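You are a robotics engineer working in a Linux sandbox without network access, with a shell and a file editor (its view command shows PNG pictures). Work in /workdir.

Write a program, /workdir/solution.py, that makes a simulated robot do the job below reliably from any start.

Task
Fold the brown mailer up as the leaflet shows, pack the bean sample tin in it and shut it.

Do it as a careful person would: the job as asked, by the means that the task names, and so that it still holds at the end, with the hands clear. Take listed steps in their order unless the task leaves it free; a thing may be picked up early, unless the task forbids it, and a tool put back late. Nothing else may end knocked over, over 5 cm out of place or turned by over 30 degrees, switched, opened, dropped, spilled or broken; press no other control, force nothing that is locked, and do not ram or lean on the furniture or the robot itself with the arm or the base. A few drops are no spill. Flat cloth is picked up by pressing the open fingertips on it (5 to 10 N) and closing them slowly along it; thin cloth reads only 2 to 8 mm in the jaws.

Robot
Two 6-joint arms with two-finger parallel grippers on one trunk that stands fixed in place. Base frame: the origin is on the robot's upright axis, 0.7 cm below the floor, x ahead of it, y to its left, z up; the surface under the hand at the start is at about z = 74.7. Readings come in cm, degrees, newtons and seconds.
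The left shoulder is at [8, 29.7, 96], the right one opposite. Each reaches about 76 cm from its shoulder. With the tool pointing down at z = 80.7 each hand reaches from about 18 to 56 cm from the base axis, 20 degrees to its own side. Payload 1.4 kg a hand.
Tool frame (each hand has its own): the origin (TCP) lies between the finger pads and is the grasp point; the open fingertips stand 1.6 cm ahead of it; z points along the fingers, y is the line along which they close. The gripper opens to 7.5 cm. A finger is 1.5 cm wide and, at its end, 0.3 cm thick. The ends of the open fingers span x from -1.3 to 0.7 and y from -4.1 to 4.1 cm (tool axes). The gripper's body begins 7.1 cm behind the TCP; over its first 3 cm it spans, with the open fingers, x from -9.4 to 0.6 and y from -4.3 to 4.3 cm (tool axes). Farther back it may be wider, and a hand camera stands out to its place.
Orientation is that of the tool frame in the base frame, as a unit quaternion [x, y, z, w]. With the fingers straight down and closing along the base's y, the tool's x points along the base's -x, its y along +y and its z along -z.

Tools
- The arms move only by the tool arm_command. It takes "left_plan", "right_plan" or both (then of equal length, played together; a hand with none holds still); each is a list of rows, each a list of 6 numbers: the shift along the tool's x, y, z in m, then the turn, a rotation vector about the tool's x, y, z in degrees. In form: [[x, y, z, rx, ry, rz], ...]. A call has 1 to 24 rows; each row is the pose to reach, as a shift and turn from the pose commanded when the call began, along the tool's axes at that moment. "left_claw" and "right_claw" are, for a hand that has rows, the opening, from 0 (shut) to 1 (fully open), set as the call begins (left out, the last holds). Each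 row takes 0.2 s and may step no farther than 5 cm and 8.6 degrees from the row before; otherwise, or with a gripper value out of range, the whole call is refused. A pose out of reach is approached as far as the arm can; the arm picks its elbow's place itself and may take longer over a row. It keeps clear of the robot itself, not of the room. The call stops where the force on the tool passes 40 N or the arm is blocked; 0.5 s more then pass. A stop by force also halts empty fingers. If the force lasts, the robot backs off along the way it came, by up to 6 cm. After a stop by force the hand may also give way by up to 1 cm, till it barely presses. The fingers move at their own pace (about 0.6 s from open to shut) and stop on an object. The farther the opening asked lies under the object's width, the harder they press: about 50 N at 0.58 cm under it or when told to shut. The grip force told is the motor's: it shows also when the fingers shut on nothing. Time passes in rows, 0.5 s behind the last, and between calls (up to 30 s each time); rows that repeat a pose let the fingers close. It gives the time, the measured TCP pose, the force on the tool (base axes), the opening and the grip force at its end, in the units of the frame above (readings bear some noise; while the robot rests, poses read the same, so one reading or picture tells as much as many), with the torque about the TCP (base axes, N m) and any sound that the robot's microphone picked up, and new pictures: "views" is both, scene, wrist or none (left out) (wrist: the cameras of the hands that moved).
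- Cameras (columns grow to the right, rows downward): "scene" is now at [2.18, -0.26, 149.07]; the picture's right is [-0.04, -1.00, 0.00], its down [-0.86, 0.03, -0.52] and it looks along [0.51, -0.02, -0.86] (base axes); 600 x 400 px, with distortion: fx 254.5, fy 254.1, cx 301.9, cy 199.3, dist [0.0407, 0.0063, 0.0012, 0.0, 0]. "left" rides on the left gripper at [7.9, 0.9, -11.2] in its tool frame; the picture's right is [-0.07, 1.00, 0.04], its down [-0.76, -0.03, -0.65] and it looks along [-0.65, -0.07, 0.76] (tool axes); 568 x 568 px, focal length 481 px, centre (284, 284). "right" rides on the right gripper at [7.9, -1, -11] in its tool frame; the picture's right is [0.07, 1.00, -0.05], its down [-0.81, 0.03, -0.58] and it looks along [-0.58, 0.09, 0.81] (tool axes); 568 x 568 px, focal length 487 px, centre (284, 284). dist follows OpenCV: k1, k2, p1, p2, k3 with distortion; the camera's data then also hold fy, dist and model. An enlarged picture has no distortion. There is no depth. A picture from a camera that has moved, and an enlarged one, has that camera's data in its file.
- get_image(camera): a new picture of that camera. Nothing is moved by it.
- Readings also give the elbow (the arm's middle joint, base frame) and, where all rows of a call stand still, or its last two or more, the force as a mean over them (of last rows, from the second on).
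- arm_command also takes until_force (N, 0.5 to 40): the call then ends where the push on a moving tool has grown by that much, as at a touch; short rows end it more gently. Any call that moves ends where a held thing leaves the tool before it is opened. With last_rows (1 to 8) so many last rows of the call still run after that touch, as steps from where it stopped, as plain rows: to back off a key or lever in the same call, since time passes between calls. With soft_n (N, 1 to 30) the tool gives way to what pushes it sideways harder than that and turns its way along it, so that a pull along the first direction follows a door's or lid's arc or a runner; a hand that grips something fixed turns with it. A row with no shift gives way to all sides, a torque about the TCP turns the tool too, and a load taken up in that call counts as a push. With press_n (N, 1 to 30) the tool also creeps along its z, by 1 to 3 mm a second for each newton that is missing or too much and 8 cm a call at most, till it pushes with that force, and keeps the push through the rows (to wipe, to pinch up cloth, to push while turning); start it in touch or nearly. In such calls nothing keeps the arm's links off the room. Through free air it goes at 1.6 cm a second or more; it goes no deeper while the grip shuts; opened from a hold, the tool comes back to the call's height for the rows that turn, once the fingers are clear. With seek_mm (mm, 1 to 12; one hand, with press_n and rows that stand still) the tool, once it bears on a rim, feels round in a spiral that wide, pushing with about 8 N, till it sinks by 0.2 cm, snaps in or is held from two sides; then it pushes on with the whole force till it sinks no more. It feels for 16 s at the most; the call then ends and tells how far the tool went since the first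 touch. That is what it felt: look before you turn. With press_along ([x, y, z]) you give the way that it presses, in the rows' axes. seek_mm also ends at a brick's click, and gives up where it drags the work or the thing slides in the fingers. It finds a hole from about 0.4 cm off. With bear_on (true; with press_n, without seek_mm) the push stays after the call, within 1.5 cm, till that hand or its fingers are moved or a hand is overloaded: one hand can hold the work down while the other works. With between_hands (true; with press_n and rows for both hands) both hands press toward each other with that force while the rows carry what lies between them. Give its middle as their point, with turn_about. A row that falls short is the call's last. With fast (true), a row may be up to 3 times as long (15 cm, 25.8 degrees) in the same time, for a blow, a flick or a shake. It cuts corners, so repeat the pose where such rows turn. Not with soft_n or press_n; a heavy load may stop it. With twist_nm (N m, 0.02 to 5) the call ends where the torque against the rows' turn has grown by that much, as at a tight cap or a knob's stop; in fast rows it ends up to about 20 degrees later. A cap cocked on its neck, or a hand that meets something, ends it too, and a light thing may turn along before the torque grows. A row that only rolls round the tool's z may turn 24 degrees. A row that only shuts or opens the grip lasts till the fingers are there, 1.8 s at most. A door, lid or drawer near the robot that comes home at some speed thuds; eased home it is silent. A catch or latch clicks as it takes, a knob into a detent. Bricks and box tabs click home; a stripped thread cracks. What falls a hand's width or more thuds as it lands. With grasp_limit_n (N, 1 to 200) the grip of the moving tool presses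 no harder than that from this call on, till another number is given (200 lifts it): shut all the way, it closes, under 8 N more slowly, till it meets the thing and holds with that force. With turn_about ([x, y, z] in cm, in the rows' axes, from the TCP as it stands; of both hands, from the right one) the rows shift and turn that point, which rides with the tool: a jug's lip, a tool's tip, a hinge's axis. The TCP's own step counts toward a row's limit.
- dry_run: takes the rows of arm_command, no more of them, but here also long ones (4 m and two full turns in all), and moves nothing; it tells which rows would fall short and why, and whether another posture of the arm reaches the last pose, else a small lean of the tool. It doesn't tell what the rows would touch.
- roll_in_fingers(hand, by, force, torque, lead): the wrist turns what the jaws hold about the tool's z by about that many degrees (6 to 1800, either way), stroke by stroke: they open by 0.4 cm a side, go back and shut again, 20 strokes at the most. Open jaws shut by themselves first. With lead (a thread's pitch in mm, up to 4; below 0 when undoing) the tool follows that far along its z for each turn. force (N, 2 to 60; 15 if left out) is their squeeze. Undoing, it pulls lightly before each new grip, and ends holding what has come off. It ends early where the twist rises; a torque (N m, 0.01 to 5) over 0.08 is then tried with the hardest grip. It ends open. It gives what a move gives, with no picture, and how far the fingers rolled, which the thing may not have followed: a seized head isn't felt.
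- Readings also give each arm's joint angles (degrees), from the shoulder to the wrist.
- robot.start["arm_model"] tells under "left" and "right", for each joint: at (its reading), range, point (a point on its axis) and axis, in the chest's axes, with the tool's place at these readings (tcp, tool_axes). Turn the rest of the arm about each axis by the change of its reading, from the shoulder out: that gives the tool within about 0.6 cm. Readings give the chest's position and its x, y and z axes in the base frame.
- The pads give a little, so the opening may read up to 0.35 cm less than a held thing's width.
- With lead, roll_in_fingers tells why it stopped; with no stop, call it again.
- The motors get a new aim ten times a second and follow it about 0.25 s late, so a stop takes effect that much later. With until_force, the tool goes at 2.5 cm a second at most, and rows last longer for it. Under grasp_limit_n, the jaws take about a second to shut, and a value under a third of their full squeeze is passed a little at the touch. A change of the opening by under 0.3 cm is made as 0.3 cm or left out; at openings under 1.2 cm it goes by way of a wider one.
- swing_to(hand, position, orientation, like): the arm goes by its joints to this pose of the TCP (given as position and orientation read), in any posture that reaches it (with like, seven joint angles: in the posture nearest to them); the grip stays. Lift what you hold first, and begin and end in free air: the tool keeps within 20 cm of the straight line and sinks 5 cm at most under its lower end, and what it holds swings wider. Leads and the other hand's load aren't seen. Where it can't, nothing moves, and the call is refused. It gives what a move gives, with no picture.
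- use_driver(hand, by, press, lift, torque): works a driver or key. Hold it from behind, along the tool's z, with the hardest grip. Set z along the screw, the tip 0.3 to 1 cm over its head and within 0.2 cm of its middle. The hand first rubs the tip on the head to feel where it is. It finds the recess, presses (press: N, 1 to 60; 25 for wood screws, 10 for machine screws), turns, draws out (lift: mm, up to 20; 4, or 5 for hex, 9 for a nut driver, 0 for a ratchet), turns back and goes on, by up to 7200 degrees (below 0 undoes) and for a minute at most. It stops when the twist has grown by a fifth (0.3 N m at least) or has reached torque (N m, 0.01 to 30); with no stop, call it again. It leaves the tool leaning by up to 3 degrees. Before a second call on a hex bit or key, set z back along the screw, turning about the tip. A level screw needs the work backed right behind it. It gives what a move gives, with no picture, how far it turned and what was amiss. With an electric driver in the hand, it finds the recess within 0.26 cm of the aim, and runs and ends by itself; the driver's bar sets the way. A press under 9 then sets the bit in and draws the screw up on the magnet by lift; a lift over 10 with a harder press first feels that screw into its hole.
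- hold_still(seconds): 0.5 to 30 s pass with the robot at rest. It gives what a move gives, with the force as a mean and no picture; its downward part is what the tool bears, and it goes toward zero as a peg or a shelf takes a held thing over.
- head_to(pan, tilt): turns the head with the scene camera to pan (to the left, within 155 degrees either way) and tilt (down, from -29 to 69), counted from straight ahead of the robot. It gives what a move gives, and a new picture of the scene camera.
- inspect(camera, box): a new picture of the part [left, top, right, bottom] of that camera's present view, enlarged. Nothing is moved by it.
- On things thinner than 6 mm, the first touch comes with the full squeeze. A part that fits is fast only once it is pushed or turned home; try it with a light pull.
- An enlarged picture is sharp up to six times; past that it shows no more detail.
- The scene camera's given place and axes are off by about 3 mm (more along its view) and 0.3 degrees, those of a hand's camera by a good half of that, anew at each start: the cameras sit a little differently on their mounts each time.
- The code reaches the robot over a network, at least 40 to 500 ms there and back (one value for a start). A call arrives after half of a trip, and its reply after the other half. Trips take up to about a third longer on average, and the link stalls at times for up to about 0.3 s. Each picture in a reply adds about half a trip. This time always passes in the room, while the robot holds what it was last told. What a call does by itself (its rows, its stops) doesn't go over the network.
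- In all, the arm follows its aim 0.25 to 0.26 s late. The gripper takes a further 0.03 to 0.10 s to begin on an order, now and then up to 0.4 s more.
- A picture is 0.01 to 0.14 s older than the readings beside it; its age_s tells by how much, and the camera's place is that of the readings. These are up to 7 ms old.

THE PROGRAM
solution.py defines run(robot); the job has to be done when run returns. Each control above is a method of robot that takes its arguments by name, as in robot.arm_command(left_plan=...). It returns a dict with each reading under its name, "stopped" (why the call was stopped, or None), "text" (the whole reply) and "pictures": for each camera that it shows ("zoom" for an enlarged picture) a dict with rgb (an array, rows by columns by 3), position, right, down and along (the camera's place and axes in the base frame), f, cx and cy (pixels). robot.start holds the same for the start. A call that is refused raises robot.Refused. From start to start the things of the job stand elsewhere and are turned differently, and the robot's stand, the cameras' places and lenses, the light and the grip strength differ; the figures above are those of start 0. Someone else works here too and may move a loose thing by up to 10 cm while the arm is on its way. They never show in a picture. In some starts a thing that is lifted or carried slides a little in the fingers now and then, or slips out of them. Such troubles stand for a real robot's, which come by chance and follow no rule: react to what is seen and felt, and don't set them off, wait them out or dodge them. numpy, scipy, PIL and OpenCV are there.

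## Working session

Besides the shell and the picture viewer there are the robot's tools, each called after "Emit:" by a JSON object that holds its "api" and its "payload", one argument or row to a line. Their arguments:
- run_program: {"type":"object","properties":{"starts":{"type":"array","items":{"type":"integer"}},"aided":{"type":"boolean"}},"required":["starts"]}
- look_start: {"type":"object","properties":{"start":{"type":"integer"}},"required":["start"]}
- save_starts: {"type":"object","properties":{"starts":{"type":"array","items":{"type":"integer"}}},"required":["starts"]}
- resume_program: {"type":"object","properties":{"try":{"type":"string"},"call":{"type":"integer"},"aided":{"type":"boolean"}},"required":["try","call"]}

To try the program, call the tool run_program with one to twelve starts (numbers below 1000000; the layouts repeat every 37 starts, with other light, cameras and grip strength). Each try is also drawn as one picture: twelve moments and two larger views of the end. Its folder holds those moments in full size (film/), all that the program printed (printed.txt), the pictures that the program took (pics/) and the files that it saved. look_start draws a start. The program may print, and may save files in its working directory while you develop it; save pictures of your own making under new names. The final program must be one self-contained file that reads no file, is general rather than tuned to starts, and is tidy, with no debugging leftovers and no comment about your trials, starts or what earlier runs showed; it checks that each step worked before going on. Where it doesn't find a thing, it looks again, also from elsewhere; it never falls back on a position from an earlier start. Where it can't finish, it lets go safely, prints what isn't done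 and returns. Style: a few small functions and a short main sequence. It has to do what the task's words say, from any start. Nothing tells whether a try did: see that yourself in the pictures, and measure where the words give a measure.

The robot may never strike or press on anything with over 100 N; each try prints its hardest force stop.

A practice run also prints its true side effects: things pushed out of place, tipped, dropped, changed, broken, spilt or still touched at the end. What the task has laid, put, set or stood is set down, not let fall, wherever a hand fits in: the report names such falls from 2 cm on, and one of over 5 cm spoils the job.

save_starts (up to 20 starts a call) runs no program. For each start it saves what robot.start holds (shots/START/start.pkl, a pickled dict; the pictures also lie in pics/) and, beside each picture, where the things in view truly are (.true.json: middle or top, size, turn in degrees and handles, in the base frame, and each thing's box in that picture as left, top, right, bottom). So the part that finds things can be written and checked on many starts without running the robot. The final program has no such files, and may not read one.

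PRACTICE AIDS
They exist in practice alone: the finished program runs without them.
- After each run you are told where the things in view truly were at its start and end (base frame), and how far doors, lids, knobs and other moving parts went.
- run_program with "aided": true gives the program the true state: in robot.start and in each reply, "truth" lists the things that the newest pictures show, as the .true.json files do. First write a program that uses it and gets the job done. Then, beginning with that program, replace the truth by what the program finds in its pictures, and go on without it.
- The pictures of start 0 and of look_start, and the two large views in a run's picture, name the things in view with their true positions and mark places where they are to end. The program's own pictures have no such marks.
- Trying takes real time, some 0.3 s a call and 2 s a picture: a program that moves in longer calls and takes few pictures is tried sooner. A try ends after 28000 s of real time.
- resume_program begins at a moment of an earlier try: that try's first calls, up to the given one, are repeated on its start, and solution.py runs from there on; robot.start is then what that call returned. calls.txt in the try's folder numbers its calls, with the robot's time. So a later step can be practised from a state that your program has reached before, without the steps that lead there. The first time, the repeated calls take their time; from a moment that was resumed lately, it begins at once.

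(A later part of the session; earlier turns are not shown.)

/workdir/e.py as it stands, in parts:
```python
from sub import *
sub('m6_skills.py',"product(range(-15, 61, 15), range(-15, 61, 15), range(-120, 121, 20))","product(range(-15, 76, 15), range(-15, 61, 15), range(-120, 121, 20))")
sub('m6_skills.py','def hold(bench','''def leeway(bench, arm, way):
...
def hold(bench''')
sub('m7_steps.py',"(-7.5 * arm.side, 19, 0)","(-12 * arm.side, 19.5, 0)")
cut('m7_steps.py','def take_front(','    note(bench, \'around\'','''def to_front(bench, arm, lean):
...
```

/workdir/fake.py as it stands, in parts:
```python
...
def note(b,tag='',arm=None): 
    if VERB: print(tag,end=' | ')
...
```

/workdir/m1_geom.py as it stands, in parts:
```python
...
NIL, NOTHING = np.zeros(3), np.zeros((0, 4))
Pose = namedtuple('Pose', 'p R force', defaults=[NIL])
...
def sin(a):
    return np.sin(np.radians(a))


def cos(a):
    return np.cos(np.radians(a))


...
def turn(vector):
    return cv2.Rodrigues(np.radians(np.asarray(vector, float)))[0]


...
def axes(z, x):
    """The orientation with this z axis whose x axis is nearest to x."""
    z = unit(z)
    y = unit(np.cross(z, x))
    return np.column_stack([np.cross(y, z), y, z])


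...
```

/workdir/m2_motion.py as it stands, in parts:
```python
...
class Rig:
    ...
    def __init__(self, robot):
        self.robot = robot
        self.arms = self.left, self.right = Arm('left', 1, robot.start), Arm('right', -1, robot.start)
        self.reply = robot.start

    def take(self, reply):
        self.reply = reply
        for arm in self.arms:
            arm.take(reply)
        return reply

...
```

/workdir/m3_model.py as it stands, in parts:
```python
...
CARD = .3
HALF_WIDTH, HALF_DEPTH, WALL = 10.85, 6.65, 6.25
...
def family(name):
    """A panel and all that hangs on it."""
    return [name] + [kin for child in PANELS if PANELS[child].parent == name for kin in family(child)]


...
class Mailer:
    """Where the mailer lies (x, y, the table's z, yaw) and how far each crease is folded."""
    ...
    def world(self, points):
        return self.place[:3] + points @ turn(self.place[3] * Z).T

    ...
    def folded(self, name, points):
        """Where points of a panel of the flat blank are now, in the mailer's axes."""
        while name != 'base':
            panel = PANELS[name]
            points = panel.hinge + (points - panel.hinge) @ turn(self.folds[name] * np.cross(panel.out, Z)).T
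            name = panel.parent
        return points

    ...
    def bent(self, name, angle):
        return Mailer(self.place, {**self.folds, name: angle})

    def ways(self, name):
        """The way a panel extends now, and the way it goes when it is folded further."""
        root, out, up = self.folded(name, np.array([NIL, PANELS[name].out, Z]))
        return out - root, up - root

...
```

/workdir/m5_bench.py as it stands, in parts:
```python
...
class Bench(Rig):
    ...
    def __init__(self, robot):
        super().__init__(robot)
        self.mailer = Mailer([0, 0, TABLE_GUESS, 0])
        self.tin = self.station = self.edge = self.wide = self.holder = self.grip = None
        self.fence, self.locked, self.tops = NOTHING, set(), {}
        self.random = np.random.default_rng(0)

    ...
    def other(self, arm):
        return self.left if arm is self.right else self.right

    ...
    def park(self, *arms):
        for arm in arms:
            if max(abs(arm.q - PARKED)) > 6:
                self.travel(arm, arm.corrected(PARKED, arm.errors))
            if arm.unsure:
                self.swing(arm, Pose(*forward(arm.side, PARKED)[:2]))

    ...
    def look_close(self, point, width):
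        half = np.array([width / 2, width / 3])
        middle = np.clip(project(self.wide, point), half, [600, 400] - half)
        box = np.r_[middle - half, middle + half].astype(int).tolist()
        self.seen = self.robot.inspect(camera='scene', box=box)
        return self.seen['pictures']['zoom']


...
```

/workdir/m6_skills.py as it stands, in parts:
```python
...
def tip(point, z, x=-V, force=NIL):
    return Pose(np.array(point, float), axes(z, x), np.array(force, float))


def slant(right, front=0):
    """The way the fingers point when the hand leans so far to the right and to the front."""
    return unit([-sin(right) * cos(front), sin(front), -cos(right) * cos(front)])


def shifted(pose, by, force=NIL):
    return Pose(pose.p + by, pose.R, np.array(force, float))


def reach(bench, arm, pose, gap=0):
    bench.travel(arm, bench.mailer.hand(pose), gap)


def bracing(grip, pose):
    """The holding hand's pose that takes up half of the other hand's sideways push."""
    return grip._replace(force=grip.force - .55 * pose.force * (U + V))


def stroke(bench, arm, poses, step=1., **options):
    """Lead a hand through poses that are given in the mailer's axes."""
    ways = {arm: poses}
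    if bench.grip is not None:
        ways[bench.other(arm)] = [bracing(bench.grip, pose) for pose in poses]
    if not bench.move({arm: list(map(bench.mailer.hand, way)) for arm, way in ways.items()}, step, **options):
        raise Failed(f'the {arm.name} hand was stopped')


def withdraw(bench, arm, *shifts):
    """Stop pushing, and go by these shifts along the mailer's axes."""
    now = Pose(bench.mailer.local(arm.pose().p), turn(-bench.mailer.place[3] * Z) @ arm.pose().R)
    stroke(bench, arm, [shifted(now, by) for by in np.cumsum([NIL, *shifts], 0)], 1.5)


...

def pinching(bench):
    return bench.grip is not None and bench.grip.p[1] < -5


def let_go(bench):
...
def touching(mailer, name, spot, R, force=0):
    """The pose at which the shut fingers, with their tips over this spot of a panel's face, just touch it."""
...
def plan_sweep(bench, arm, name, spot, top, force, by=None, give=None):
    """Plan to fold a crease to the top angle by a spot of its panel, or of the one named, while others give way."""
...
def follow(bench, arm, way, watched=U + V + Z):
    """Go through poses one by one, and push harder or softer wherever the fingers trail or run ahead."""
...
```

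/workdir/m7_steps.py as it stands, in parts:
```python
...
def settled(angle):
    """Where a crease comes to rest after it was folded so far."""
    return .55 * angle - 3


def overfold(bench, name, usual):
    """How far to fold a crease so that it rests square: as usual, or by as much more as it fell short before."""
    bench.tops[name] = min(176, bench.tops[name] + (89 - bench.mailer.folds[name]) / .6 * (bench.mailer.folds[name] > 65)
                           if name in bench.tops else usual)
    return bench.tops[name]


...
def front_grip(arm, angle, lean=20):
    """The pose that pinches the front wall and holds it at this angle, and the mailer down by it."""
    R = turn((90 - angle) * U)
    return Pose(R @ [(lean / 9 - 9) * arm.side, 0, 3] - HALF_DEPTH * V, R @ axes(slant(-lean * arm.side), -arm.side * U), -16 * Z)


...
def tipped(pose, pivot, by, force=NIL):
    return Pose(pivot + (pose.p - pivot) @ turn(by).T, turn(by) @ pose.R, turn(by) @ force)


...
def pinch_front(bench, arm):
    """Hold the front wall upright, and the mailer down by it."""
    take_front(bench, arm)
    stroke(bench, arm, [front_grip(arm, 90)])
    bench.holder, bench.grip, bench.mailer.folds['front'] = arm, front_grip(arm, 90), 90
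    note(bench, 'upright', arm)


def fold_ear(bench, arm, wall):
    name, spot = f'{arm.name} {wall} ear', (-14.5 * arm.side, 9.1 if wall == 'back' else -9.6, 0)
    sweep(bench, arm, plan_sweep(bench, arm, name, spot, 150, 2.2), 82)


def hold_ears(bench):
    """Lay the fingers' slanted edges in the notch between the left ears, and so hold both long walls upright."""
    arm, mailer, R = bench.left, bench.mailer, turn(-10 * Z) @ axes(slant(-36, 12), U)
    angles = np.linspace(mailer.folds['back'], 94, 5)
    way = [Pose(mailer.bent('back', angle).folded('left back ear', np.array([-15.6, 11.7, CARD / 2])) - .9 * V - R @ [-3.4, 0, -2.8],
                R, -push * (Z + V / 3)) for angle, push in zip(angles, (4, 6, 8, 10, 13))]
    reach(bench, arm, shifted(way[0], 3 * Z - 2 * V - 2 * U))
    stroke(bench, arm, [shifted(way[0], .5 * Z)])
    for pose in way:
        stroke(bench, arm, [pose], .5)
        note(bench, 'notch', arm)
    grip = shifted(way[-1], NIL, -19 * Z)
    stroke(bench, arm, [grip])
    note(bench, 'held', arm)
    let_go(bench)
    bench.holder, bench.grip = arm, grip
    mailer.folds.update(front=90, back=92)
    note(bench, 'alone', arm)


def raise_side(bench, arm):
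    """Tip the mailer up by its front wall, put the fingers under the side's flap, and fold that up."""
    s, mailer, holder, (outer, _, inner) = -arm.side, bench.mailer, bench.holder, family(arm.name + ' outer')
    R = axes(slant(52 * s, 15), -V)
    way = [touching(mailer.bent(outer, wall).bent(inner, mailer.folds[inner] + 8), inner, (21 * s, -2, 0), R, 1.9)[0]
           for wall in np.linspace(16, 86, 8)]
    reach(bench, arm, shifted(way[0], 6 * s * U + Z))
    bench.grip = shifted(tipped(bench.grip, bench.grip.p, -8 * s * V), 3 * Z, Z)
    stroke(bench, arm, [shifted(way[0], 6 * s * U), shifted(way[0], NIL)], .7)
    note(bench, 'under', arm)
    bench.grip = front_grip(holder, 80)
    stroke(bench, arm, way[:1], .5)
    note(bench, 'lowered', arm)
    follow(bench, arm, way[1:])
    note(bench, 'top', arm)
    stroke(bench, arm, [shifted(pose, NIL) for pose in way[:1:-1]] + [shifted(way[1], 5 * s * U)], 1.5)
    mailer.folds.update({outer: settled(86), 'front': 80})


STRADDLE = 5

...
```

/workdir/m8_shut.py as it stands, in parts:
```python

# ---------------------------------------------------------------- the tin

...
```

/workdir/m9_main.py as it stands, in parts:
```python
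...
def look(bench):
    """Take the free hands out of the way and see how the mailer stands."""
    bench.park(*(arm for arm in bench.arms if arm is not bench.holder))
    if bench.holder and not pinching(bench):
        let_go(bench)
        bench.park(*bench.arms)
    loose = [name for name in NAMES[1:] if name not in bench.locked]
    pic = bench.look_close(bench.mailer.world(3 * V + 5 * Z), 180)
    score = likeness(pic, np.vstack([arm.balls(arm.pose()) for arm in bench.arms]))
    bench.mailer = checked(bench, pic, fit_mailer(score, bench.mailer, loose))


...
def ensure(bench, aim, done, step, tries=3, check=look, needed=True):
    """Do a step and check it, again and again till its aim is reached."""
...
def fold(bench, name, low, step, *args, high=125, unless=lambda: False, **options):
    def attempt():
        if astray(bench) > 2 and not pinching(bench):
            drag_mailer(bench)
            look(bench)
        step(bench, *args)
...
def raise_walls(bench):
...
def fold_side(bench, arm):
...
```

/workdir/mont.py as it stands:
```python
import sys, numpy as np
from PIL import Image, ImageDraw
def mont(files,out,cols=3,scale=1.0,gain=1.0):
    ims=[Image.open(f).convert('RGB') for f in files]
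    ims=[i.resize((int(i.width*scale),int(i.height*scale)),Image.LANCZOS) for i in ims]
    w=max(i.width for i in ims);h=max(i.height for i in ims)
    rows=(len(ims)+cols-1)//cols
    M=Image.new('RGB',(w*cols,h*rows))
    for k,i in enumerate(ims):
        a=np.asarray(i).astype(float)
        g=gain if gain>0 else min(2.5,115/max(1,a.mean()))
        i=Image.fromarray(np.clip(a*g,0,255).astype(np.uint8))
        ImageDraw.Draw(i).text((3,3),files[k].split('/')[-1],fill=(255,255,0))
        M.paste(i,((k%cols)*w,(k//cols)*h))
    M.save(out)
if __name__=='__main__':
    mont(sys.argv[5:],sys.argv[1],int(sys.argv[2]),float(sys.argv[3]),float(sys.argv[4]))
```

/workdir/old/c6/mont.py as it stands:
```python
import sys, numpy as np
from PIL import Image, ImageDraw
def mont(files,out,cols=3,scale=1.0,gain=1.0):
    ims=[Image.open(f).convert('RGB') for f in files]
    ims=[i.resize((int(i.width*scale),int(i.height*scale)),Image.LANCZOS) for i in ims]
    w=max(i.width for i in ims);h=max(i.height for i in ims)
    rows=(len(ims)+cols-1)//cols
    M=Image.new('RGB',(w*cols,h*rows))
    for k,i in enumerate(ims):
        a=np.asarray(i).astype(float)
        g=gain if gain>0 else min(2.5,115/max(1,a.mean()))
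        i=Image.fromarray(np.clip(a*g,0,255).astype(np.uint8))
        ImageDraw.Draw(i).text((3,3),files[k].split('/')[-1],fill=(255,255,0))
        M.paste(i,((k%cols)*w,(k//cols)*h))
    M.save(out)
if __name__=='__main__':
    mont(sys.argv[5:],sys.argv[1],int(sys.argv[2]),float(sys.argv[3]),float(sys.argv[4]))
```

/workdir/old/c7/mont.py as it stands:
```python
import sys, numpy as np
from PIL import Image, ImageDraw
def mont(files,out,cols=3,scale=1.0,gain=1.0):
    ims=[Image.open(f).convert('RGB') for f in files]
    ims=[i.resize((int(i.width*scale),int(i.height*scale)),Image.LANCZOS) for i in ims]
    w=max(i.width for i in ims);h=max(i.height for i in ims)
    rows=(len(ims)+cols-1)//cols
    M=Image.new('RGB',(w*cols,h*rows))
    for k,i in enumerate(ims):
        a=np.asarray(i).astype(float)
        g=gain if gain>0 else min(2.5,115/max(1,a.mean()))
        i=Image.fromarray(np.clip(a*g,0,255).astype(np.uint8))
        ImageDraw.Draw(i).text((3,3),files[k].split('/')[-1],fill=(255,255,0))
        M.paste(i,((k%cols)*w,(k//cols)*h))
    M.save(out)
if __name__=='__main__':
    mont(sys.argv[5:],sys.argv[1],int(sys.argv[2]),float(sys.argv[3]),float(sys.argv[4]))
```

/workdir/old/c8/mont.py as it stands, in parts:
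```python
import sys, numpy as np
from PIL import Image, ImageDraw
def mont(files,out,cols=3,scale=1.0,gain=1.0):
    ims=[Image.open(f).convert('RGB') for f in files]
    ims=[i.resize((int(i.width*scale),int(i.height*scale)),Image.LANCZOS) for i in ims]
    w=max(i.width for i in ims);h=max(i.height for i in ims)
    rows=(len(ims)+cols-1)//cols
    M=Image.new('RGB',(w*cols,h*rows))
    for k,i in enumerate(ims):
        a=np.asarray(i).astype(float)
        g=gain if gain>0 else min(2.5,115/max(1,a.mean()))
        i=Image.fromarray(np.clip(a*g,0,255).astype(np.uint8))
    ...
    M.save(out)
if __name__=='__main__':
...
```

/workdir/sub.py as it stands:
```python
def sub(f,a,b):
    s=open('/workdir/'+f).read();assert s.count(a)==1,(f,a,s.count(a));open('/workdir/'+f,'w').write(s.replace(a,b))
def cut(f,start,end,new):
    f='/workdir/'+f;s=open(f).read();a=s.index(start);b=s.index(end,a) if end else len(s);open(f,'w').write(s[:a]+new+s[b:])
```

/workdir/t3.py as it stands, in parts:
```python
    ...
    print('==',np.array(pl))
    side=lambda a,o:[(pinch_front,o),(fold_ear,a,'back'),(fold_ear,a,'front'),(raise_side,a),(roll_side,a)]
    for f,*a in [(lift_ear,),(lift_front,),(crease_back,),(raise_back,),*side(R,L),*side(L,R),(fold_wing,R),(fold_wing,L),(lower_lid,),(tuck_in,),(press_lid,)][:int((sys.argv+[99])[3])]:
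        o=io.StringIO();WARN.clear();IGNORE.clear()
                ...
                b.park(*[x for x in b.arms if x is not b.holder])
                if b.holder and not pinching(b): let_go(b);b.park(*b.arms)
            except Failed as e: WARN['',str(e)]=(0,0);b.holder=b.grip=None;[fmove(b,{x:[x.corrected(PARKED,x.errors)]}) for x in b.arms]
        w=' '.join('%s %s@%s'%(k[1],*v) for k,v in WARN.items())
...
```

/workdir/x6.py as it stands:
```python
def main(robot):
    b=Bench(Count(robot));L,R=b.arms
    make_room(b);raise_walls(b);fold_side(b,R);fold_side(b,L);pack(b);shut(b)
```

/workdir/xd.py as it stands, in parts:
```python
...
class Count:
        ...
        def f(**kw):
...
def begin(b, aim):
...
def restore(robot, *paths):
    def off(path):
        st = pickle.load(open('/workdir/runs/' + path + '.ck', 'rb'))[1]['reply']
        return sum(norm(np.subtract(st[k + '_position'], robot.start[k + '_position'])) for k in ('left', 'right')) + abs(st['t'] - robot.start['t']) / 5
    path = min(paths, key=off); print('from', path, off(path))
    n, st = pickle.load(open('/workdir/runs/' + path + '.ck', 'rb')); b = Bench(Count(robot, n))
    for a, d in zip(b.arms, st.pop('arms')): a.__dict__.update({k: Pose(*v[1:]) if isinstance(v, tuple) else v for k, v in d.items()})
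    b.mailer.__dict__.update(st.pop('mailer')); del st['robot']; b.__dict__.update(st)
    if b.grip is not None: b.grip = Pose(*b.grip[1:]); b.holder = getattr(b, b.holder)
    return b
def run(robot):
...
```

View /tmp/m.png

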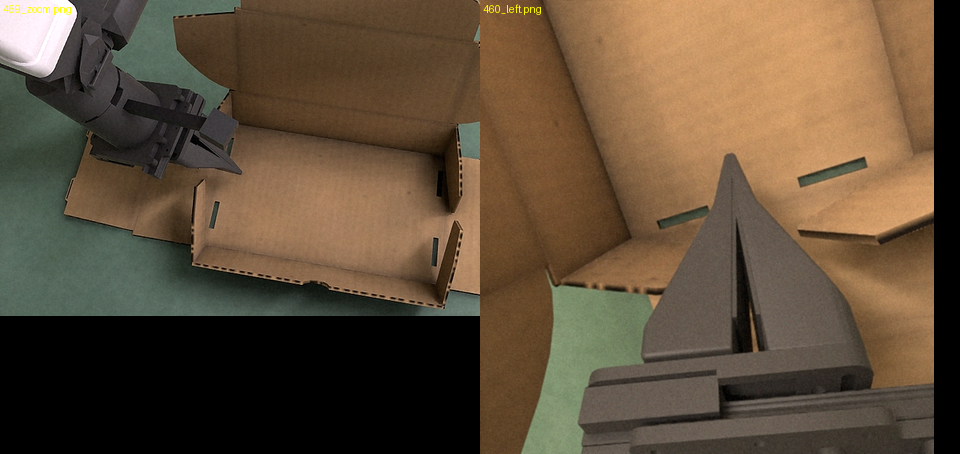

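```bash
cd /workdir && python3 - <<'EOF'
from sub import *
sub('m7_steps.py',"""    note(bench, 'held', arm)
    let_go(bench)
""","""    note(bench, 'held', arm);bench.look_close(mailer.world(5*Z),150);bench.robot.get_image(camera='left');bench.robot.get_image(camera='right')
    bench.locked.add('front')
    let_go(bench)
""")
EOF
cat > x7.py <<'EOF'
def main(robot):
    b=restore(robot,'072_start13/c389');L,R=b.arms;arm=L;bench=b
    hold_ears(b);b.park(R);begin(b,'roll')
EOF
./mk x7.py; T=1 ./ft 072 13 | grep -o '^ [0-9]* \|Router=[0-9]*' | tr '\n' ' '
```

```text
 349   350   351  Router=32  357  Router=27  358  Router=27  359  Router=27  360  Router=27  361  Router=27  362  Router=27  363  Router=27  364  Router=27  365  Router=27  366  Router=27  367  Router=27  368  Router=27  369  Router=27  369  Router=27  375   376   377   378   379   380   381   382   383   384   385   385   393   394   395   396   397   398   401  Router=0 
```

Emit:
{"api": "resume_program", "payload": {
  "try": "072_start13",
  "call": 389,
  "aided": true
}}

```text
start 13: the program ran to its end; ended at 1031 s after 18 calls; force stops 0; side effects: roast box left front ear is still touched; roast box left back ear is still touched; picture: runs/073_start13/film.png
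truly, at the start (base frame, cm): brown mailer middle [37.8, 7.5, 74.4], turned -59.0 degrees; bean sample tin middle [61.8, -21.2, 75.9], turned -91.0 degrees; brown mailer inside top [38.2, 7.7, 74.5], turned -59.0 degrees; brown mailer left outer wall middle [30.6, 19.5, 74.4], turned to 0.0 degrees (shut 90.0, open 0.0); brown mailer left front ear middle [22.6, 14.1, 74.4], turned to -0.0 degrees (shut 90.0, open 0.0); brown mailer left wall top middle [28.8, 22.5, 74.4], turned to 0.0 degrees (shut 90.0, open 0.0); brown mailer front wall middle [29.4, 2.5, 74.4], turned to 0.0 degrees (shut 90.0, open 0.0); brown mailer left inner wall middle [27.0, 25.4, 74.4], turned to 0.0 degrees (shut 90.0, open 0.0); brown mailer left back ear middle [39.1, 24.0, 74.4], turned to 0.0 degrees (shut 90.0, open 0.0); brown mailer back wall middle [46.2, 12.6, 74.4], turned to -0.0 degrees (shut 90.0, open 0.0); brown mailer right outer wall middle [45.1, -4.5, 74.4], turned to 0.0 degrees (shut 90.0, open 0.0); brown mailer left lid wing middle [48.4, 28.0, 74.4], turned to 0.0 degrees (shut 90.0, open 0.0); brown mailer right front ear middle [36.5, -9.0, 74.4], turned to -0.0 degrees (shut 90.0, open 0.0); brown mailer lid middle [54.5, 17.5, 74.4], turned to -0.0 degrees (shut 90.0, open 0.0); brown mailer right back ear middle [53.1, 1.0, 74.4], turned to 0.0 degrees (shut 90.0, open 0.0); brown mailer right wall top middle [46.9, -7.5, 74.4], turned to 0.0 degrees (shut 90.0, open 0.0)
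truly, at the end (base frame, cm): brown mailer middle [40.1, 1.6, 74.7], turned -89.0 degrees; brown mailer inside top [40.5, 1.6, 74.8], turned -89.0 degrees; brown mailer left front ear middle [36.2, 12.7, 77.3], turned to 78.5 degrees (shut 90.0, open 0.0); brown mailer left back ear middle [43.7, 13.3, 77.4], turned to 68.2 degrees (shut 90.0, open 0.0); brown mailer left outer wall middle [39.8, 15.6, 74.4], turned to 1.5 degrees (shut 90.0, open 0.0); brown mailer left wall top middle [39.7, 19.1, 74.4], turned to 1.1 degrees (shut 90.0, open 0.0); brown mailer left lid wing middle [46.4, 14.1, 87.3], turned to 0.2 degrees (shut 90.0, open 0.0); brown mailer front wall middle [33.5, 1.6, 77.8], turned to 91.3 degrees (shut 90.0, open 0.0); brown mailer back wall middle [46.7, 1.8, 77.8], turned to 90.5 degrees (shut 90.0, open 0.0); brown mailer left inner wall middle [39.7, 22.5, 74.5], turned to 1.1 degrees (shut 90.0, open 0.0); brown mailer lid middle [46.6, 2.1, 87.5], turned to -0.3 degrees (shut 90.0, open 0.0); brown mailer tuck flap middle [46.6, 2.3, 96.7], turned to -0.0 degrees (shut 90.0, open 0.0); brown mailer right outer wall middle [40.3, -12.2, 76.2], turned to 20.7 degrees (shut 90.0, open 0.0); brown mailer right lid wing middle [46.8, -10.0, 87.9], turned to 1.3 degrees (shut 90.0, open 0.0); brown mailer right wall top middle [40.4, -15.4, 77.5], turned to 1.2 degrees (shut 90.0, open 0.0); brown mailer right inner wall middle [40.5, -18.5, 78.9], turned to 1.2 degrees (shut 90.0, open 0.0)
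truly, parts that move: brown mailer left outer wall turns from 90 (shut) to 0 (open) degrees: 0 at the start, 0 to 1.5 on the way, 1.5 at the end; brown mailer left front ear turns from 90 (shut) to 0 (open) degrees: -0 at the start, -0 to 142.8 on the way, 78.5 at the end; brown mailer left wall top turns from 90 (shut) to 0 (open) degrees: 0 at the start, 0 to 1.1 on the way, 1.1 at the end; brown mailer front wall turns from 90 (shut) to 0 (open) degrees: 0 at the start, 0 to 91.3 on the way, 91.3 at the end; brown mailer left inner wall turns from 90 (shut) to 0 (open) degrees: 0 at the start, 0 to 1.1 on the way, 1.1 at the end; brown mailer left back ear turns from 90 (shut) to 0 (open) degrees: 0 at the start, -1.4 to 149.7 on the way, 68.2 at the end; brown mailer back wall turns from 90 (shut) to 0 (open) degrees: -0 at the start, -0 to 90.9 on the way, 90.5 at the end; brown mailer right outer wall turns from 90 (shut) to 0 (open) degrees: 0 at the start, 0 to 35 on the way, 20.7 at the end
END 243s
```

```bash
cd /workdir && W=150 ./ft 073 13; python3 mont.py /tmp/m.png 3 0.7 1.4 $(ls runs/073_start13/pics/*.png | tail -4 | head -3)
```

```text
from 072_start13/c389 .19148458672568197
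 393 notch l tip [-7 1.8 5.8] err [-.1 -1.9 -1] m25 back=72 
 394 notch l tip [-7.9 -.2 4] err [-1 -2.8 -2.5] m25 back=91 RbackE=86 LbackE=73 
 395 notch l tip [-8.1 -.3 3.9] err [-1.2 -1.8 -2.1] m24 
 396 notch l tip [-8.1 -.3 3.8] err [-1.2 -.9 -1.5] m24 RbackE=83 
 397 notch l tip [-7.9 -.5 3.7] err [-1 -.1 -.9] m23 
 398 held l tip [-8 -.3 3.7] err [-1.1 0 -.8] m23 
 404 alone l tip [-8.1 -.3 3.6] err [-1.2 0 -.9] m23 Router=24 
## 406 roll 243s
```

View /tmp/m.png

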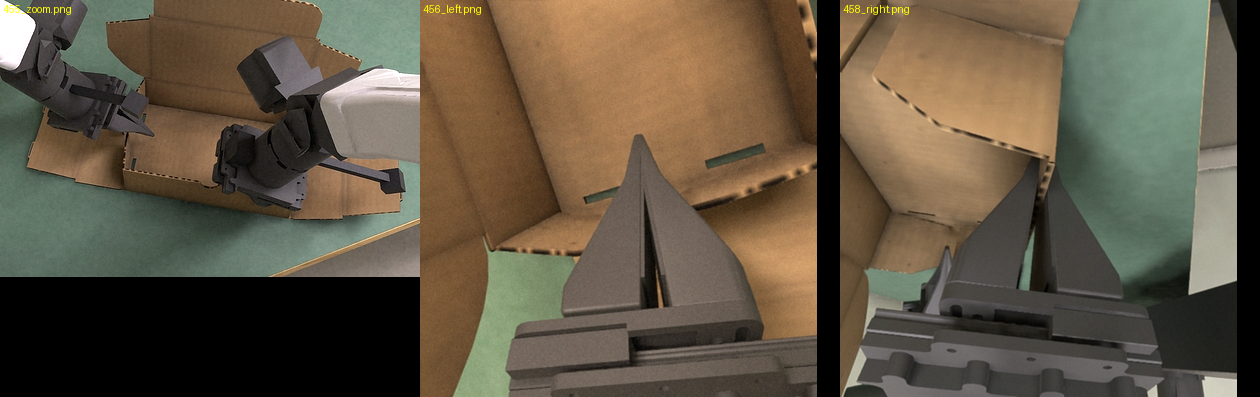

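```bash
cd /workdir && sed -n '/^def roll_side/,/^# ----/p' old/c8/m7_steps.py; sed -n '/^def fold_side/,/^def pack/p' old/c8/m9_main.py
```

```text
def roll_side(bench, arm):
    s, mailer, names = -arm.side, bench.mailer, family(arm.name + ' outer')
    rest, _, flap = (mailer.folds[name] for name in names)
    way = [straddling(mailer, arm, (wall, 4, flap), 50, np.interp(wall, [rest, 90], [0, 2.5]))
           for wall in np.linspace(rest - 10, 90, 8)]
    over = [shifted(straddling(mailer, arm, (90, top, 50), lean, 0), NIL, -force * (s * cos(dip) * U + sin(dip) * Z))
            for top, lean, dip, force in ((25, 48, 50, 13.5), (55, 42, 62, 13.5), (80, 30, 85, 11))]
    down = tip((10.2 * s, -.5, 1.4), slant(0, 20), -V, -2 * s * U - 5 * Z)
    steady(bench, arm, [shifted(pose, -2 * s * U, pose.force) for pose in way + over + [down] * 2])
    reach(bench, arm, shifted(way[0], 3 * s * U), STRADDLE)
    stroke(bench, arm, way)
    if pinching(bench):
        bench.grip = front_grip(91)
    for pose in over:
        stroke(bench, arm, [pose], .3)
        note(bench, 'over', arm)
    stroke(bench, arm, [down], .4, gap=2.6, grasp_limit_n=200)
    note(bench, 'down %.2f' % arm.gap, arm)
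    for _ in range(3):
        stroke(bench, arm, [shifted(down, .3 * s * U, -s * U)] * 4, gap=0)
        note(bench, 'shut %.2f' % arm.gap, arm)
        shut = arm.gap < 1.1
        stroke(bench, arm, [down], gap=2.6)
        if shut:
            break
    withdraw(bench, arm, -7 * down.R[:, 2])
    mailer.folds.update(dict.fromkeys(names, 90))


def seat_side(bench, arm):
    pose = tip((-10.3 * arm.side, 0, WALL + CARD), slant(0, 10), -arm.side * U)
    reach(bench, arm, shifted(pose, 2.5 * Z))
    stroke(bench, arm, [pose, shifted(pose, NIL, -22 * Z)])
    note(bench, 'seat', arm)
    withdraw(bench, arm, 3 * Z)
def fold_side(bench, arm):
    outer, top, inner = family(arm.name + ' outer')
    fold(bench, arm.name + ' back ear', 78, fold_ear, arm, 'back')
    if arm is bench.right:
        ensure(bench, 'hold the front wall upright', lambda: pinching(bench), lambda: pinch_front(bench))
    fold(bench, arm.name + ' front ear', 78, fold_ear, arm, 'front')
    if arm is bench.right:
        fold(bench, 'back', 86, nudge_back, needed=False)
    else:
        fold(bench, 'left wing', -40, flatten_wing, high=5, needed=False)
    fold(bench, inner, 10, lift_inner, arm, tries=4)
    fold(bench, outer, 32, raise_side, arm)
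    fold(bench, outer, 80, roll_side, arm, tries=1)
    if bench.holder:
        let_go(bench)
    bench.park(*bench.arms)
    seat_side(bench, arm)
    bench.locked |= {'front', 'back', arm.name + ' front ear', arm.name + ' back ear', outer, top, inner}
    bench.mailer.folds.update(dict.fromkeys(bench.locked, 90))
    look(bench)


def pack(bench):
```

```bash
cd /workdir && python3 - <<'EOF'
from sub import *
sub('m2_motion.py',"        self.reply = robot.start\n","        self.reply, self.clicks = robot.start, 0\n")
sub('m2_motion.py',"        self.reply = reply\n","        self.reply = reply\n        self.clicks += sum(line.count('click') for line in reply['text'].split('\\n') if 'heard' in line)\n")
sub('m5_bench.py',"self.holder = self.grip = None","self.holder = self.grip = self.held = None")
sub('m6_skills.py',"""        ways[bench.other(arm)] = [bracing(bench.grip, pose) for pose in poses]""","""        ways[bench.other(arm)] = [bench.grip if bench.held == 'ears' else bracing(bench.grip, pose) for pose in poses]""")
cut('m6_skills.py','def pinching','Edge = ','''def let_go(bench, upright=False):
    arm, grip, pinched = bench.holder, bench.grip, bench.held == 'front'
    bench.holder = bench.grip = bench.held = None
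    if pinched:
        bench.mailer.folds['front'] = 90 if upright or 'front' in bench.locked else 48
        grip = front_grip(arm, max(60, bench.mailer.folds['front']))
        stroke(bench, arm, [shifted(grip, NIL, -6 * Z)])
        stroke(bench, arm, [shifted(grip, NIL)], gap=4)
    withdraw(bench, arm, -3.5 * pinched * grip.R[:, 2], 3 * Z)


''')
sub('m7_steps.py',"bench.holder, bench.grip, bench.mailer.folds['front'] = arm, front_grip(arm, 90), 90","bench.holder, bench.grip, bench.held, bench.mailer.folds['front'] = arm, front_grip(arm, 90), 'front', 90")
sub('m7_steps.py',"plan_sweep(bench, arm, name, spot, 150, 2.2), 82)","plan_sweep(bench, arm, name, spot, overfold(bench, name, 165), 2.2, give={'back': .9} if wall == 'back' else None), 88)")
cut('m7_steps.py','def hold_ears','# ---------------------------------------------------------------- the tin','''def hold_ears(bench):
    """Lay the fingers' slanted edges in the notch between the left ears, and so hold both long walls upright."""
    arm, mailer, R = bench.left, bench.mailer, turn(-10 * Z) @ axes(slant(-36, 12), U)
    way = [Pose(mailer.bent('back', angle).folded('left back ear', np.array([-15.6, 11.7, CARD / 2])) - .9 * V - R @ [-3.1, 0, -3.2],
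                R, push * (U / 5 - V / 4 - Z)) for angle, push in zip(np.linspace(mailer.folds['back'], 93, 5), (1, 2, 3, 5, 12))]
    reach(bench, arm, shifted(way[0], 3.5 * Z - 2 * V - 2 * U))
    stroke(bench, arm, [shifted(way[0], .8 * Z)])
    for pose in way:
        stroke(bench, arm, [pose], .5)
        note(bench, 'notch', arm)
    grip = shifted(way[-1], NIL, 4.5 * U - 19 * Z)
    stroke(bench, arm, [grip])
    note(bench, 'held', arm)
    let_go(bench, True)
    bench.holder, bench.grip, bench.held = arm, grip, 'ears'
    mailer.folds.update(front=90, back=90)
    note(bench, 'alone', arm)


def raise_side(bench, arm):
    """Tip the mailer up by its front wall, put the fingers under the side's flap, and fold that up."""
    s, mailer, holder, (outer, _, inner) = -arm.side, bench.mailer, bench.holder, family(arm.name + ' outer')
    R, level, before = axes(slant(52 * s, 15), -V), front_grip(holder, 90), holder.pose().p
    way = [touching(mailer.bent(outer, wall).bent(inner, mailer.folds[inner] + 14), inner, (21 * s, -2, 0), R, 1.7)[0]
           for wall in np.linspace(12, 90, 8)]
    reach(bench, arm, shifted(way[0], 6 * s * U + Z))
    bench.grip = shifted(tipped(level, level.p, -8 * s * V), 2.5 * Z, Z)
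    stroke(bench, arm, [shifted(way[0], 6 * s * U), shifted(way[0], NIL)], .7)
    note(bench, 'under', arm)
    for bench.grip in shifted(level, NIL, -2 * Z), level:
        stroke(bench, arm, way[:1], .7)
    mailer.place[:2] += (holder.pose().p - before)[:2]
    note(bench, 'lowered', arm)
    bench.grip = front_grip(holder, 82)
    follow(bench, arm, way[1:])
    note(bench, 'top', arm)
    stroke(bench, arm, [shifted(pose, NIL) for pose in way[:1:-1]] + [shifted(way[1], 5 * s * U)], 1.5)
    mailer.folds.update({outer: settled(90), 'front': 82})


STRADDLE = 4.2


def straddling(mailer, arm, folds, lean, force):
    """The pose with one finger on the inner wall, near its crease, and the other finger outside."""
    s, names = -arm.side, family(arm.name + ' outer')
    state = Mailer(mailer.place, {**mailer.folds, **dict(zip(names, folds))})
    finger = state.folded(names[2], np.array([18.9 * s, -2, -.1]))
    return tip(finger + STRADDLE / 2 * (s * cos(lean) * U - sin(lean) * Z), slant(lean * s, 24), -V,
               force * state.ways(names[2])[1])


def roll_side(bench, arm):
    """Stand the outer wall up, roll the inner wall over the ears, and squeeze the two together."""
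    s, mailer, names = -arm.side, bench.mailer, family(arm.name + ' outer')
    rest, strip, flap = (mailer.folds[name] for name in names)
    way = [straddling(mailer, arm, (wall, strip + 2, flap), 50, np.interp(wall, [rest, 90], [0, 2.5]))
           for wall in np.linspace(max(26, rest - 12), 90, 7)]
    over = [shifted(straddling(mailer, arm, (90, top, flap + 15), lean, 0), NIL, -force * (s * cos(dip) * U + sin(dip) * Z))
            for top, lean, dip, force in ((10, 49, 35, 6), (30, 47, 52, 12), (60, 42, 68, 12), (90, 30, 88, 12))]
    down = tip((10.2 * s, -1.3, 2), slant(0, 26), -V, -2 * s * U - 5 * Z)
    reach(bench, arm, shifted(way[0], 6 * s * U), STRADDLE)
    stroke(bench, arm, way[:1])
    follow(bench, arm, way[1:] + way[-1:])
    note(bench, 'up', arm)
    if bench.held == 'front':
        bench.grip = front_grip(bench.holder, 91)
    for pose in over:
        stroke(bench, arm, [pose], .3)
        note(bench, 'over', arm)
    for _ in range(3):
        stroke(bench, arm, [down], .4, gap=2.8, grasp_limit_n=200)
        note(bench, 'down %.2f' % arm.gap, arm)
        stroke(bench, arm, [shifted(down, .3 * s * U)] * 4, gap=0)
        note(bench, 'shut %.2f' % arm.gap, arm)
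        if .55 < arm.gap < 1.1:
            break
    stroke(bench, arm, [shifted(down, .3 * s * U)] * 2, gap=2.8)
    withdraw(bench, arm, -7 * down.R[:, 2])
    note(bench, 'off', arm)
    mailer.folds.update(dict.fromkeys(names, 90))


def seat_side(bench, arm):
    pose = tip((-10.4 * arm.side, 0, WALL + CARD), slant(0, 10), -arm.side * U)
    reach(bench, arm, shifted(pose, 2.5 * Z))
    stroke(bench, arm, [shifted(pose, .3 * Z), shifted(pose, NIL, -22 * Z)])
    note(bench, 'seat', arm)
    withdraw(bench, arm, 3 * Z)


''')
sub('m9_main.py',"if bench.holder and not pinching(bench):","if bench.holder and not bench.held:")
sub('m9_main.py',"> 2 and not pinching(bench):","> 2 and not bench.held:")
cut('m9_main.py','def fold_side','def pack','''def hold_front(bench, arm):
    if bench.holder is bench.other(arm):
        let_go(bench)
        look(bench)
    ensure(bench, 'hold the front wall upright', lambda: bench.held == 'front', lambda: pinch_front(bench, arm))


def fold_ears(bench, arm):
    hold_front(bench, bench.other(arm))
    for wall in 'back', 'front':
        fold(bench, f'{arm.name} {wall} ear', 70, fold_ear, arm, wall)


def lock_side(bench, arm):
    outer, top, inner = family(arm.name + ' outer')
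    begin(bench, 'roll')
    roll_side(bench, arm)
    seat_side(bench, arm)
    bench.locked |= {'front', 'back', arm.name + ' front ear', arm.name + ' back ear', outer, top, inner}
    bench.mailer.folds.update(dict.fromkeys(bench.locked, 90))
    look(bench)


def fold_sides(bench):
    left, right = bench.arms
    fold_ears(bench, right)
    fold(bench, 'right outer', 32, raise_side, right)
    fold_ears(bench, left)
    ensure(bench, 'hold the ears down', lambda: bench.held == 'ears', lambda: hold_ears(bench))
    lock_side(bench, right)
    hold_front(bench, right)
    fold(bench, 'left outer', 32, raise_side, left)
    lock_side(bench, left)
    let_go(bench)
    look(bench)


''')
sub('xd.py',"b.holder = getattr(b, b.holder)\n","b.holder = getattr(b, b.holder); b.held = b.held or ('front' if b.grip.p[1] < -5 else None)\n")
sub('x6.py',"fold_side(b,R);fold_side(b,L)","fold_sides(b)")
EOF
cat > x7.py <<'EOF'
def main(robot):
    b=restore(robot,'071_start13/c279','069_start1/c202','069_start2/c160','069_start5/c188');L,R=b.arms
    raise_walls(b);fold_sides(b);begin(b,'box')
EOF
./mk x7.py
```

```text
Traceback (most recent call last):
  File "<stdin>", line 20, in <module>
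  File "/workdir/sub.py", line 4, in cut
    f='/workdir/'+f;s=open(f).read();a=s.index(start);b=s.index(end,a) if end else len(s);open(f,'w').write(s[:a]+new+s[b:])
                                                        ~~~~~~~^^^^^^^
ValueError: substring not found
```

Emit:
{"api": "resume_program", "payload": {
  "try": "071_start13",
  "call": 279,
  "aided": true
}}

```text
start 13: the program ran to its end; ended at 711 s after 1 calls; force stops 0; side effects: none; picture: runs/074_start13/film.png
truly, at the start (base frame, cm): brown mailer middle [37.8, 7.5, 74.4], turned -59.0 degrees; bean sample tin middle [61.8, -21.2, 75.9], turned -91.0 degrees; brown mailer inside top [38.2, 7.7, 74.5], turned -59.0 degrees; brown mailer left outer wall middle [30.6, 19.5, 74.4], turned to 0.0 degrees (shut 90.0, open 0.0); brown mailer left front ear middle [22.6, 14.1, 74.4], turned to -0.0 degrees (shut 90.0, open 0.0); brown mailer left wall top middle [28.8, 22.5, 74.4], turned to 0.0 degrees (shut 90.0, open 0.0); brown mailer front wall middle [29.4, 2.5, 74.4], turned to 0.0 degrees (shut 90.0, open 0.0); brown mailer left inner wall middle [27.0, 25.4, 74.4], turned to 0.0 degrees (shut 90.0, open 0.0); brown mailer left back ear middle [39.1, 24.0, 74.4], turned to 0.0 degrees (shut 90.0, open 0.0); brown mailer back wall middle [46.2, 12.6, 74.4], turned to -0.0 degrees (shut 90.0, open 0.0); brown mailer right outer wall middle [45.1, -4.5, 74.4], turned to 0.0 degrees (shut 90.0, open 0.0); brown mailer left lid wing middle [48.4, 28.0, 74.4], turned to 0.0 degrees (shut 90.0, open 0.0); brown mailer right front ear middle [36.5, -9.0, 74.4], turned to -0.0 degrees (shut 90.0, open 0.0); brown mailer lid middle [54.5, 17.5, 74.4], turned to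 -0.0 degrees (shut 90.0, open 0.0); brown mailer right back ear middle [53.1, 1.0, 74.4], turned to 0.0 degrees (shut 90.0, open 0.0); brown mailer right wall top middle [46.9, -7.5, 74.4], turned to 0.0 degrees (shut 90.0, open 0.0)
truly, at the end (base frame, cm): brown mailer middle [40.0, 0.7, 74.4], turned -88.0 degrees; bean sample tin middle [49.9, -32.1, 75.9], turned -92.0 degrees; brown mailer inside top [40.4, 0.7, 74.5], turned -88.0 degrees
truly, parts that move: brown mailer left outer wall turns from 90 (shut) to 0 (open) degrees: 0 at the start, -0.4 to 3.5 on the way, -0 at the end; brown mailer left front ear turns from 90 (shut) to 0 (open) degrees: -0 at the start, -0 to 68.8 on the way, 37.9 at the end; brown mailer left wall top turns from 90 (shut) to 0 (open) degrees: 0 at the start, 0 to 2.7 on the way, 0.3 at the end; brown mailer front wall turns from 90 (shut) to 0 (open) degrees: 0 at the start, 0 to 66.7 on the way, 39.6 at the end; brown mailer left inner wall turns from 90 (shut) to 0 (open) degrees: 0 at the start, 0 to 0 on the way, -0 at the end; brown mailer left back ear turns from 90 (shut) to 0 (open) degrees: 0 at the start, -3.8 to 0.2 on the way, -1.3 at the end; brown mailer back wall turns from 90 (shut) to 0 (open) degrees: -0 at the start, -0 to 87.2 on the way, 70.7 at the end; brown mailer right outer wall turns from 90 (shut) to 0 (open) degrees: 0 at the start, 0 to 2.4 on the way, 0 at the end
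EXC NameError("name 'fold_sides' is not defined") [('main', 1744)]
END 314s
```

```bash
cd /workdir; W=150 ./ft 074 13 | grep -v ' plan '
```

```text
from 071_start13/c279 .17089867499170475
```

```bash
cd /workdir && ls /tmp/bash_jobs.*/$(ls -t /tmp/bash_jobs.*/ | sed -n 3p); grep -n 'the tin$' m7_steps.py m8_shut.py; grep -rl 'def fold_sides' /tmp 2>/dev/null | head
```

```text
a5138f5df896
m8_shut.py:3:# ---------------------------------------------------------------- the tin
```

```bash
cd /workdir && cat > e.py <<'EOF'
from sub import *
cut('m7_steps.py','def hold_ears',None,'''def hold_ears(bench):
    """Lay the fingers' slanted edges in the notch between the left ears, and so hold both long walls upright."""
    arm, mailer, R = bench.left, bench.mailer, turn(-10 * Z) @ axes(slant(-36, 12), U)
    way = [Pose(mailer.bent('back', angle).folded('left back ear', np.array([-15.6, 11.7, CARD / 2])) - .9 * V - R @ [-3.1, 0, -3.2],
                R, push * (U / 5 - V / 4 - Z)) for angle, push in zip(np.linspace(mailer.folds['back'], 93, 5), (1, 2, 3, 5, 12))]
    reach(bench, arm, shifted(way[0], 3.5 * Z - 2 * V - 2 * U))
    stroke(bench, arm, [shifted(way[0], .8 * Z)])
    for pose in way:
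        stroke(bench, arm, [pose], .5)
        note(bench, 'notch', arm)
    grip = shifted(way[-1], NIL, 4.5 * U - 19 * Z)
    stroke(bench, arm, [grip])
    note(bench, 'held', arm)
    let_go(bench, True)
    bench.holder, bench.grip, bench.held = arm, grip, 'ears'
    mailer.folds.update(front=90, back=90)
    note(bench, 'alone', arm)


def raise_side(bench, arm):
    """Tip the mailer up by its front wall, put the fingers under the side's flap, and fold that up."""
    s, mailer, holder, (outer, _, inner) = -arm.side, bench.mailer, bench.holder, family(arm.name + ' outer')
    R, level, before = axes(slant(52 * s, 15), -V), front_grip(holder, 90), holder.pose().p
    way = [touching(mailer.bent(outer, wall).bent(inner, mailer.folds[inner] + 14), inner, (21 * s, -2, 0), R, 1.7)[0]
           for wall in np.linspace(12, 90, 8)]
    reach(bench, arm, shifted(way[0], 6 * s * U + Z))
    bench.grip = shifted(tipped(level, level.p, -8 * s * V), 2.5 * Z, Z)
    stroke(bench, arm, [shifted(way[0], 6 * s * U), shifted(way[0], NIL)], .7)
    note(bench, 'under', arm)
    for bench.grip in shifted(level, NIL, -2 * Z), level:
        stroke(bench, arm, way[:1], .7)
    mailer.place[:2] += (holder.pose().p - before)[:2]
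    note(bench, 'lowered', arm)
    bench.grip = front_grip(holder, 82)
    follow(bench, arm, way[1:])
    note(bench, 'top', arm)
    stroke(bench, arm, [shifted(pose, NIL) for pose in way[:1:-1]] + [shifted(way[1], 5 * s * U)], 1.5)
    mailer.folds.update({outer: settled(90), 'front': 82})


STRADDLE = 4.2


def straddling(mailer, arm, folds, lean, force):
    """The pose with one finger on the inner wall, near its crease, and the other finger outside."""
    s, names = -arm.side, family(arm.name + ' outer')
    state = Mailer(mailer.place, {**mailer.folds, **dict(zip(names, folds))})
    finger = state.folded(names[2], np.array([18.9 * s, -2, -.1]))
    return tip(finger + STRADDLE / 2 * (s * cos(lean) * U - sin(lean) * Z), slant(lean * s, 24), -V,
               force * state.ways(names[2])[1])


def roll_side(bench, arm):
    """Stand the outer wall up, roll the inner wall over the ears, and squeeze the two together."""
    s, mailer, names = -arm.side, bench.mailer, family(arm.name + ' outer')
    rest, strip, flap = (mailer.folds[name] for name in names)
    way = [straddling(mailer, arm, (wall, strip + 2, flap), 50, np.interp(wall, [rest, 90], [0, 2.5]))
           for wall in np.linspace(max(26, rest - 12), 90, 7)]
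    over = [shifted(straddling(mailer, arm, (90, top, flap + 15), lean, 0), NIL, -force * (s * cos(dip) * U + sin(dip) * Z))
            for top, lean, dip, force in ((10, 49, 35, 6), (30, 47, 52, 12), (60, 42, 68, 12), (90, 30, 88, 12))]
    down = tip((10.2 * s, -1.3, 2), slant(0, 26), -V, -2 * s * U - 5 * Z)
    reach(bench, arm, shifted(way[0], 6 * s * U), STRADDLE)
    stroke(bench, arm, way[:1])
    follow(bench, arm, way[1:] + way[-1:])
    note(bench, 'up', arm)
    if bench.held == 'front':
        bench.grip = front_grip(bench.holder, 91)
    for pose in over:
        stroke(bench, arm, [pose], .3)
        note(bench, 'over', arm)
    for _ in range(3):
        stroke(bench, arm, [down], .4, gap=2.8, grasp_limit_n=200)
        note(bench, 'down %.2f' % arm.gap, arm)
        stroke(bench, arm, [shifted(down, .3 * s * U)] * 4, gap=0)
        note(bench, 'shut %.2f' % arm.gap, arm)
        if .55 < arm.gap < 1.1:
            break
    stroke(bench, arm, [shifted(down, .3 * s * U)] * 2, gap=2.8)
    withdraw(bench, arm, -7 * down.R[:, 2])
    note(bench, 'off', arm)
    mailer.folds.update(dict.fromkeys(names, 90))


def seat_side(bench, arm):
    pose = tip((-10.4 * arm.side, 0, WALL + CARD), slant(0, 10), -arm.side * U)
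    reach(bench, arm, shifted(pose, 2.5 * Z))
    stroke(bench, arm, [shifted(pose, .3 * Z), shifted(pose, NIL, -22 * Z)])
    note(bench, 'seat', arm)
    withdraw(bench, arm, 3 * Z)
''')
sub('m9_main.py',"if bench.holder and not pinching(bench):","if bench.holder and not bench.held:")
sub('m9_main.py',"> 2 and not pinching(bench):","> 2 and not bench.held:")
cut('m9_main.py','def fold_side','def pack','''def hold_front(bench, arm):
    if bench.holder is bench.other(arm):
        let_go(bench)
        look(bench)
    ensure(bench, 'hold the front wall upright', lambda: bench.held == 'front', lambda: pinch_front(bench, arm))


def fold_ears(bench, arm):
    hold_front(bench, bench.other(arm))
    for wall in 'back', 'front':
        fold(bench, f'{arm.name} {wall} ear', 70, fold_ear, arm, wall)


def lock_side(bench, arm):
    outer, top, inner = family(arm.name + ' outer')
    begin(bench, 'roll')
    roll_side(bench, arm)
    if bench.held == 'front':
        let_go(bench)
        bench.park(bench.other(arm))
    seat_side(bench, arm)
    bench.locked |= {'front', 'back', arm.name + ' front ear', arm.name + ' back ear', outer, top, inner}
    bench.mailer.folds.update(dict.fromkeys(bench.locked, 90))
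    look(bench)


def fold_sides(bench):
    left, right = bench.arms
    fold_ears(bench, right)
    fold(bench, 'right outer', 32, raise_side, right)
    fold_ears(bench, left)
    ensure(bench, 'hold the ears down', lambda: bench.held == 'ears', lambda: hold_ears(bench))
    lock_side(bench, right)
    hold_front(bench, right)
    fold(bench, 'left outer', 32, raise_side, left)
    lock_side(bench, left)


''')
sub('xd.py',"b.holder = getattr(b, b.holder)\n","b.holder = getattr(b, b.holder); b.held = b.held or ('front' if b.grip.p[1] < -5 else None)\n")
sub('x6.py',"fold_side(b,R);fold_side(b,L)","fold_sides(b)")
sub('t3.py',"""    side=lambda a,o:[(pinch_front,o),(fold_ear,a,'back'),(fold_ear,a,'front'),(raise_side,a),(roll_side,a)]""","""    side=lambda a,o:[(pinch_front,o),(fold_ear,a,'back'),(fold_ear,a,'front')]""")
sub('t3.py',"*side(R,L),*side(L,R),","*side(R,L),(raise_side,R),(let_go,),*side(L,R),(hold_ears,),(roll_side,R),(seat_side,R),(let_go,),(pinch_front,R),(raise_side,L),(roll_side,L),(let_go,),(seat_side,L),")
sub('t3.py',"not pinching(b)","not b.held")
sub('t3.py',"b.holder=b.grip=None","b.holder=b.grip=b.held=None")
sub('t3.py',"                f(b,*a)\n","                f(b,*a)\n                if f is seat_side: b.locked.add('front')\n")
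EOF
python3 e.py && ./mk x7.py && python3 t3.py 1 2 22 2>&1 | cut -c1-200
```

```text
== [ 41.   10.   74.9 -92.8]
crease_back  LIMl4 -2.4@87
raise_back  TABLE -0.2@103
fold_ear r MOUNT 0.9@118
fold_ear l l:lid -0.5@118
fold_ear l ARMS 0.4@118
seat_side r l:left front ear -0.1@207
let_go  l:left front ear -0.1@0
fold_wing r r:right wing -0.8@56
== [ 40.   -5.   74.6 -92.5]
fold_ear l l:lid -0.5@118
seat_side r l:left front ear -0.1@207
let_go  l:left front ear -0.1@0
fold_wing r LIMr4 0.9@56 r:right wing -0.4@56
```

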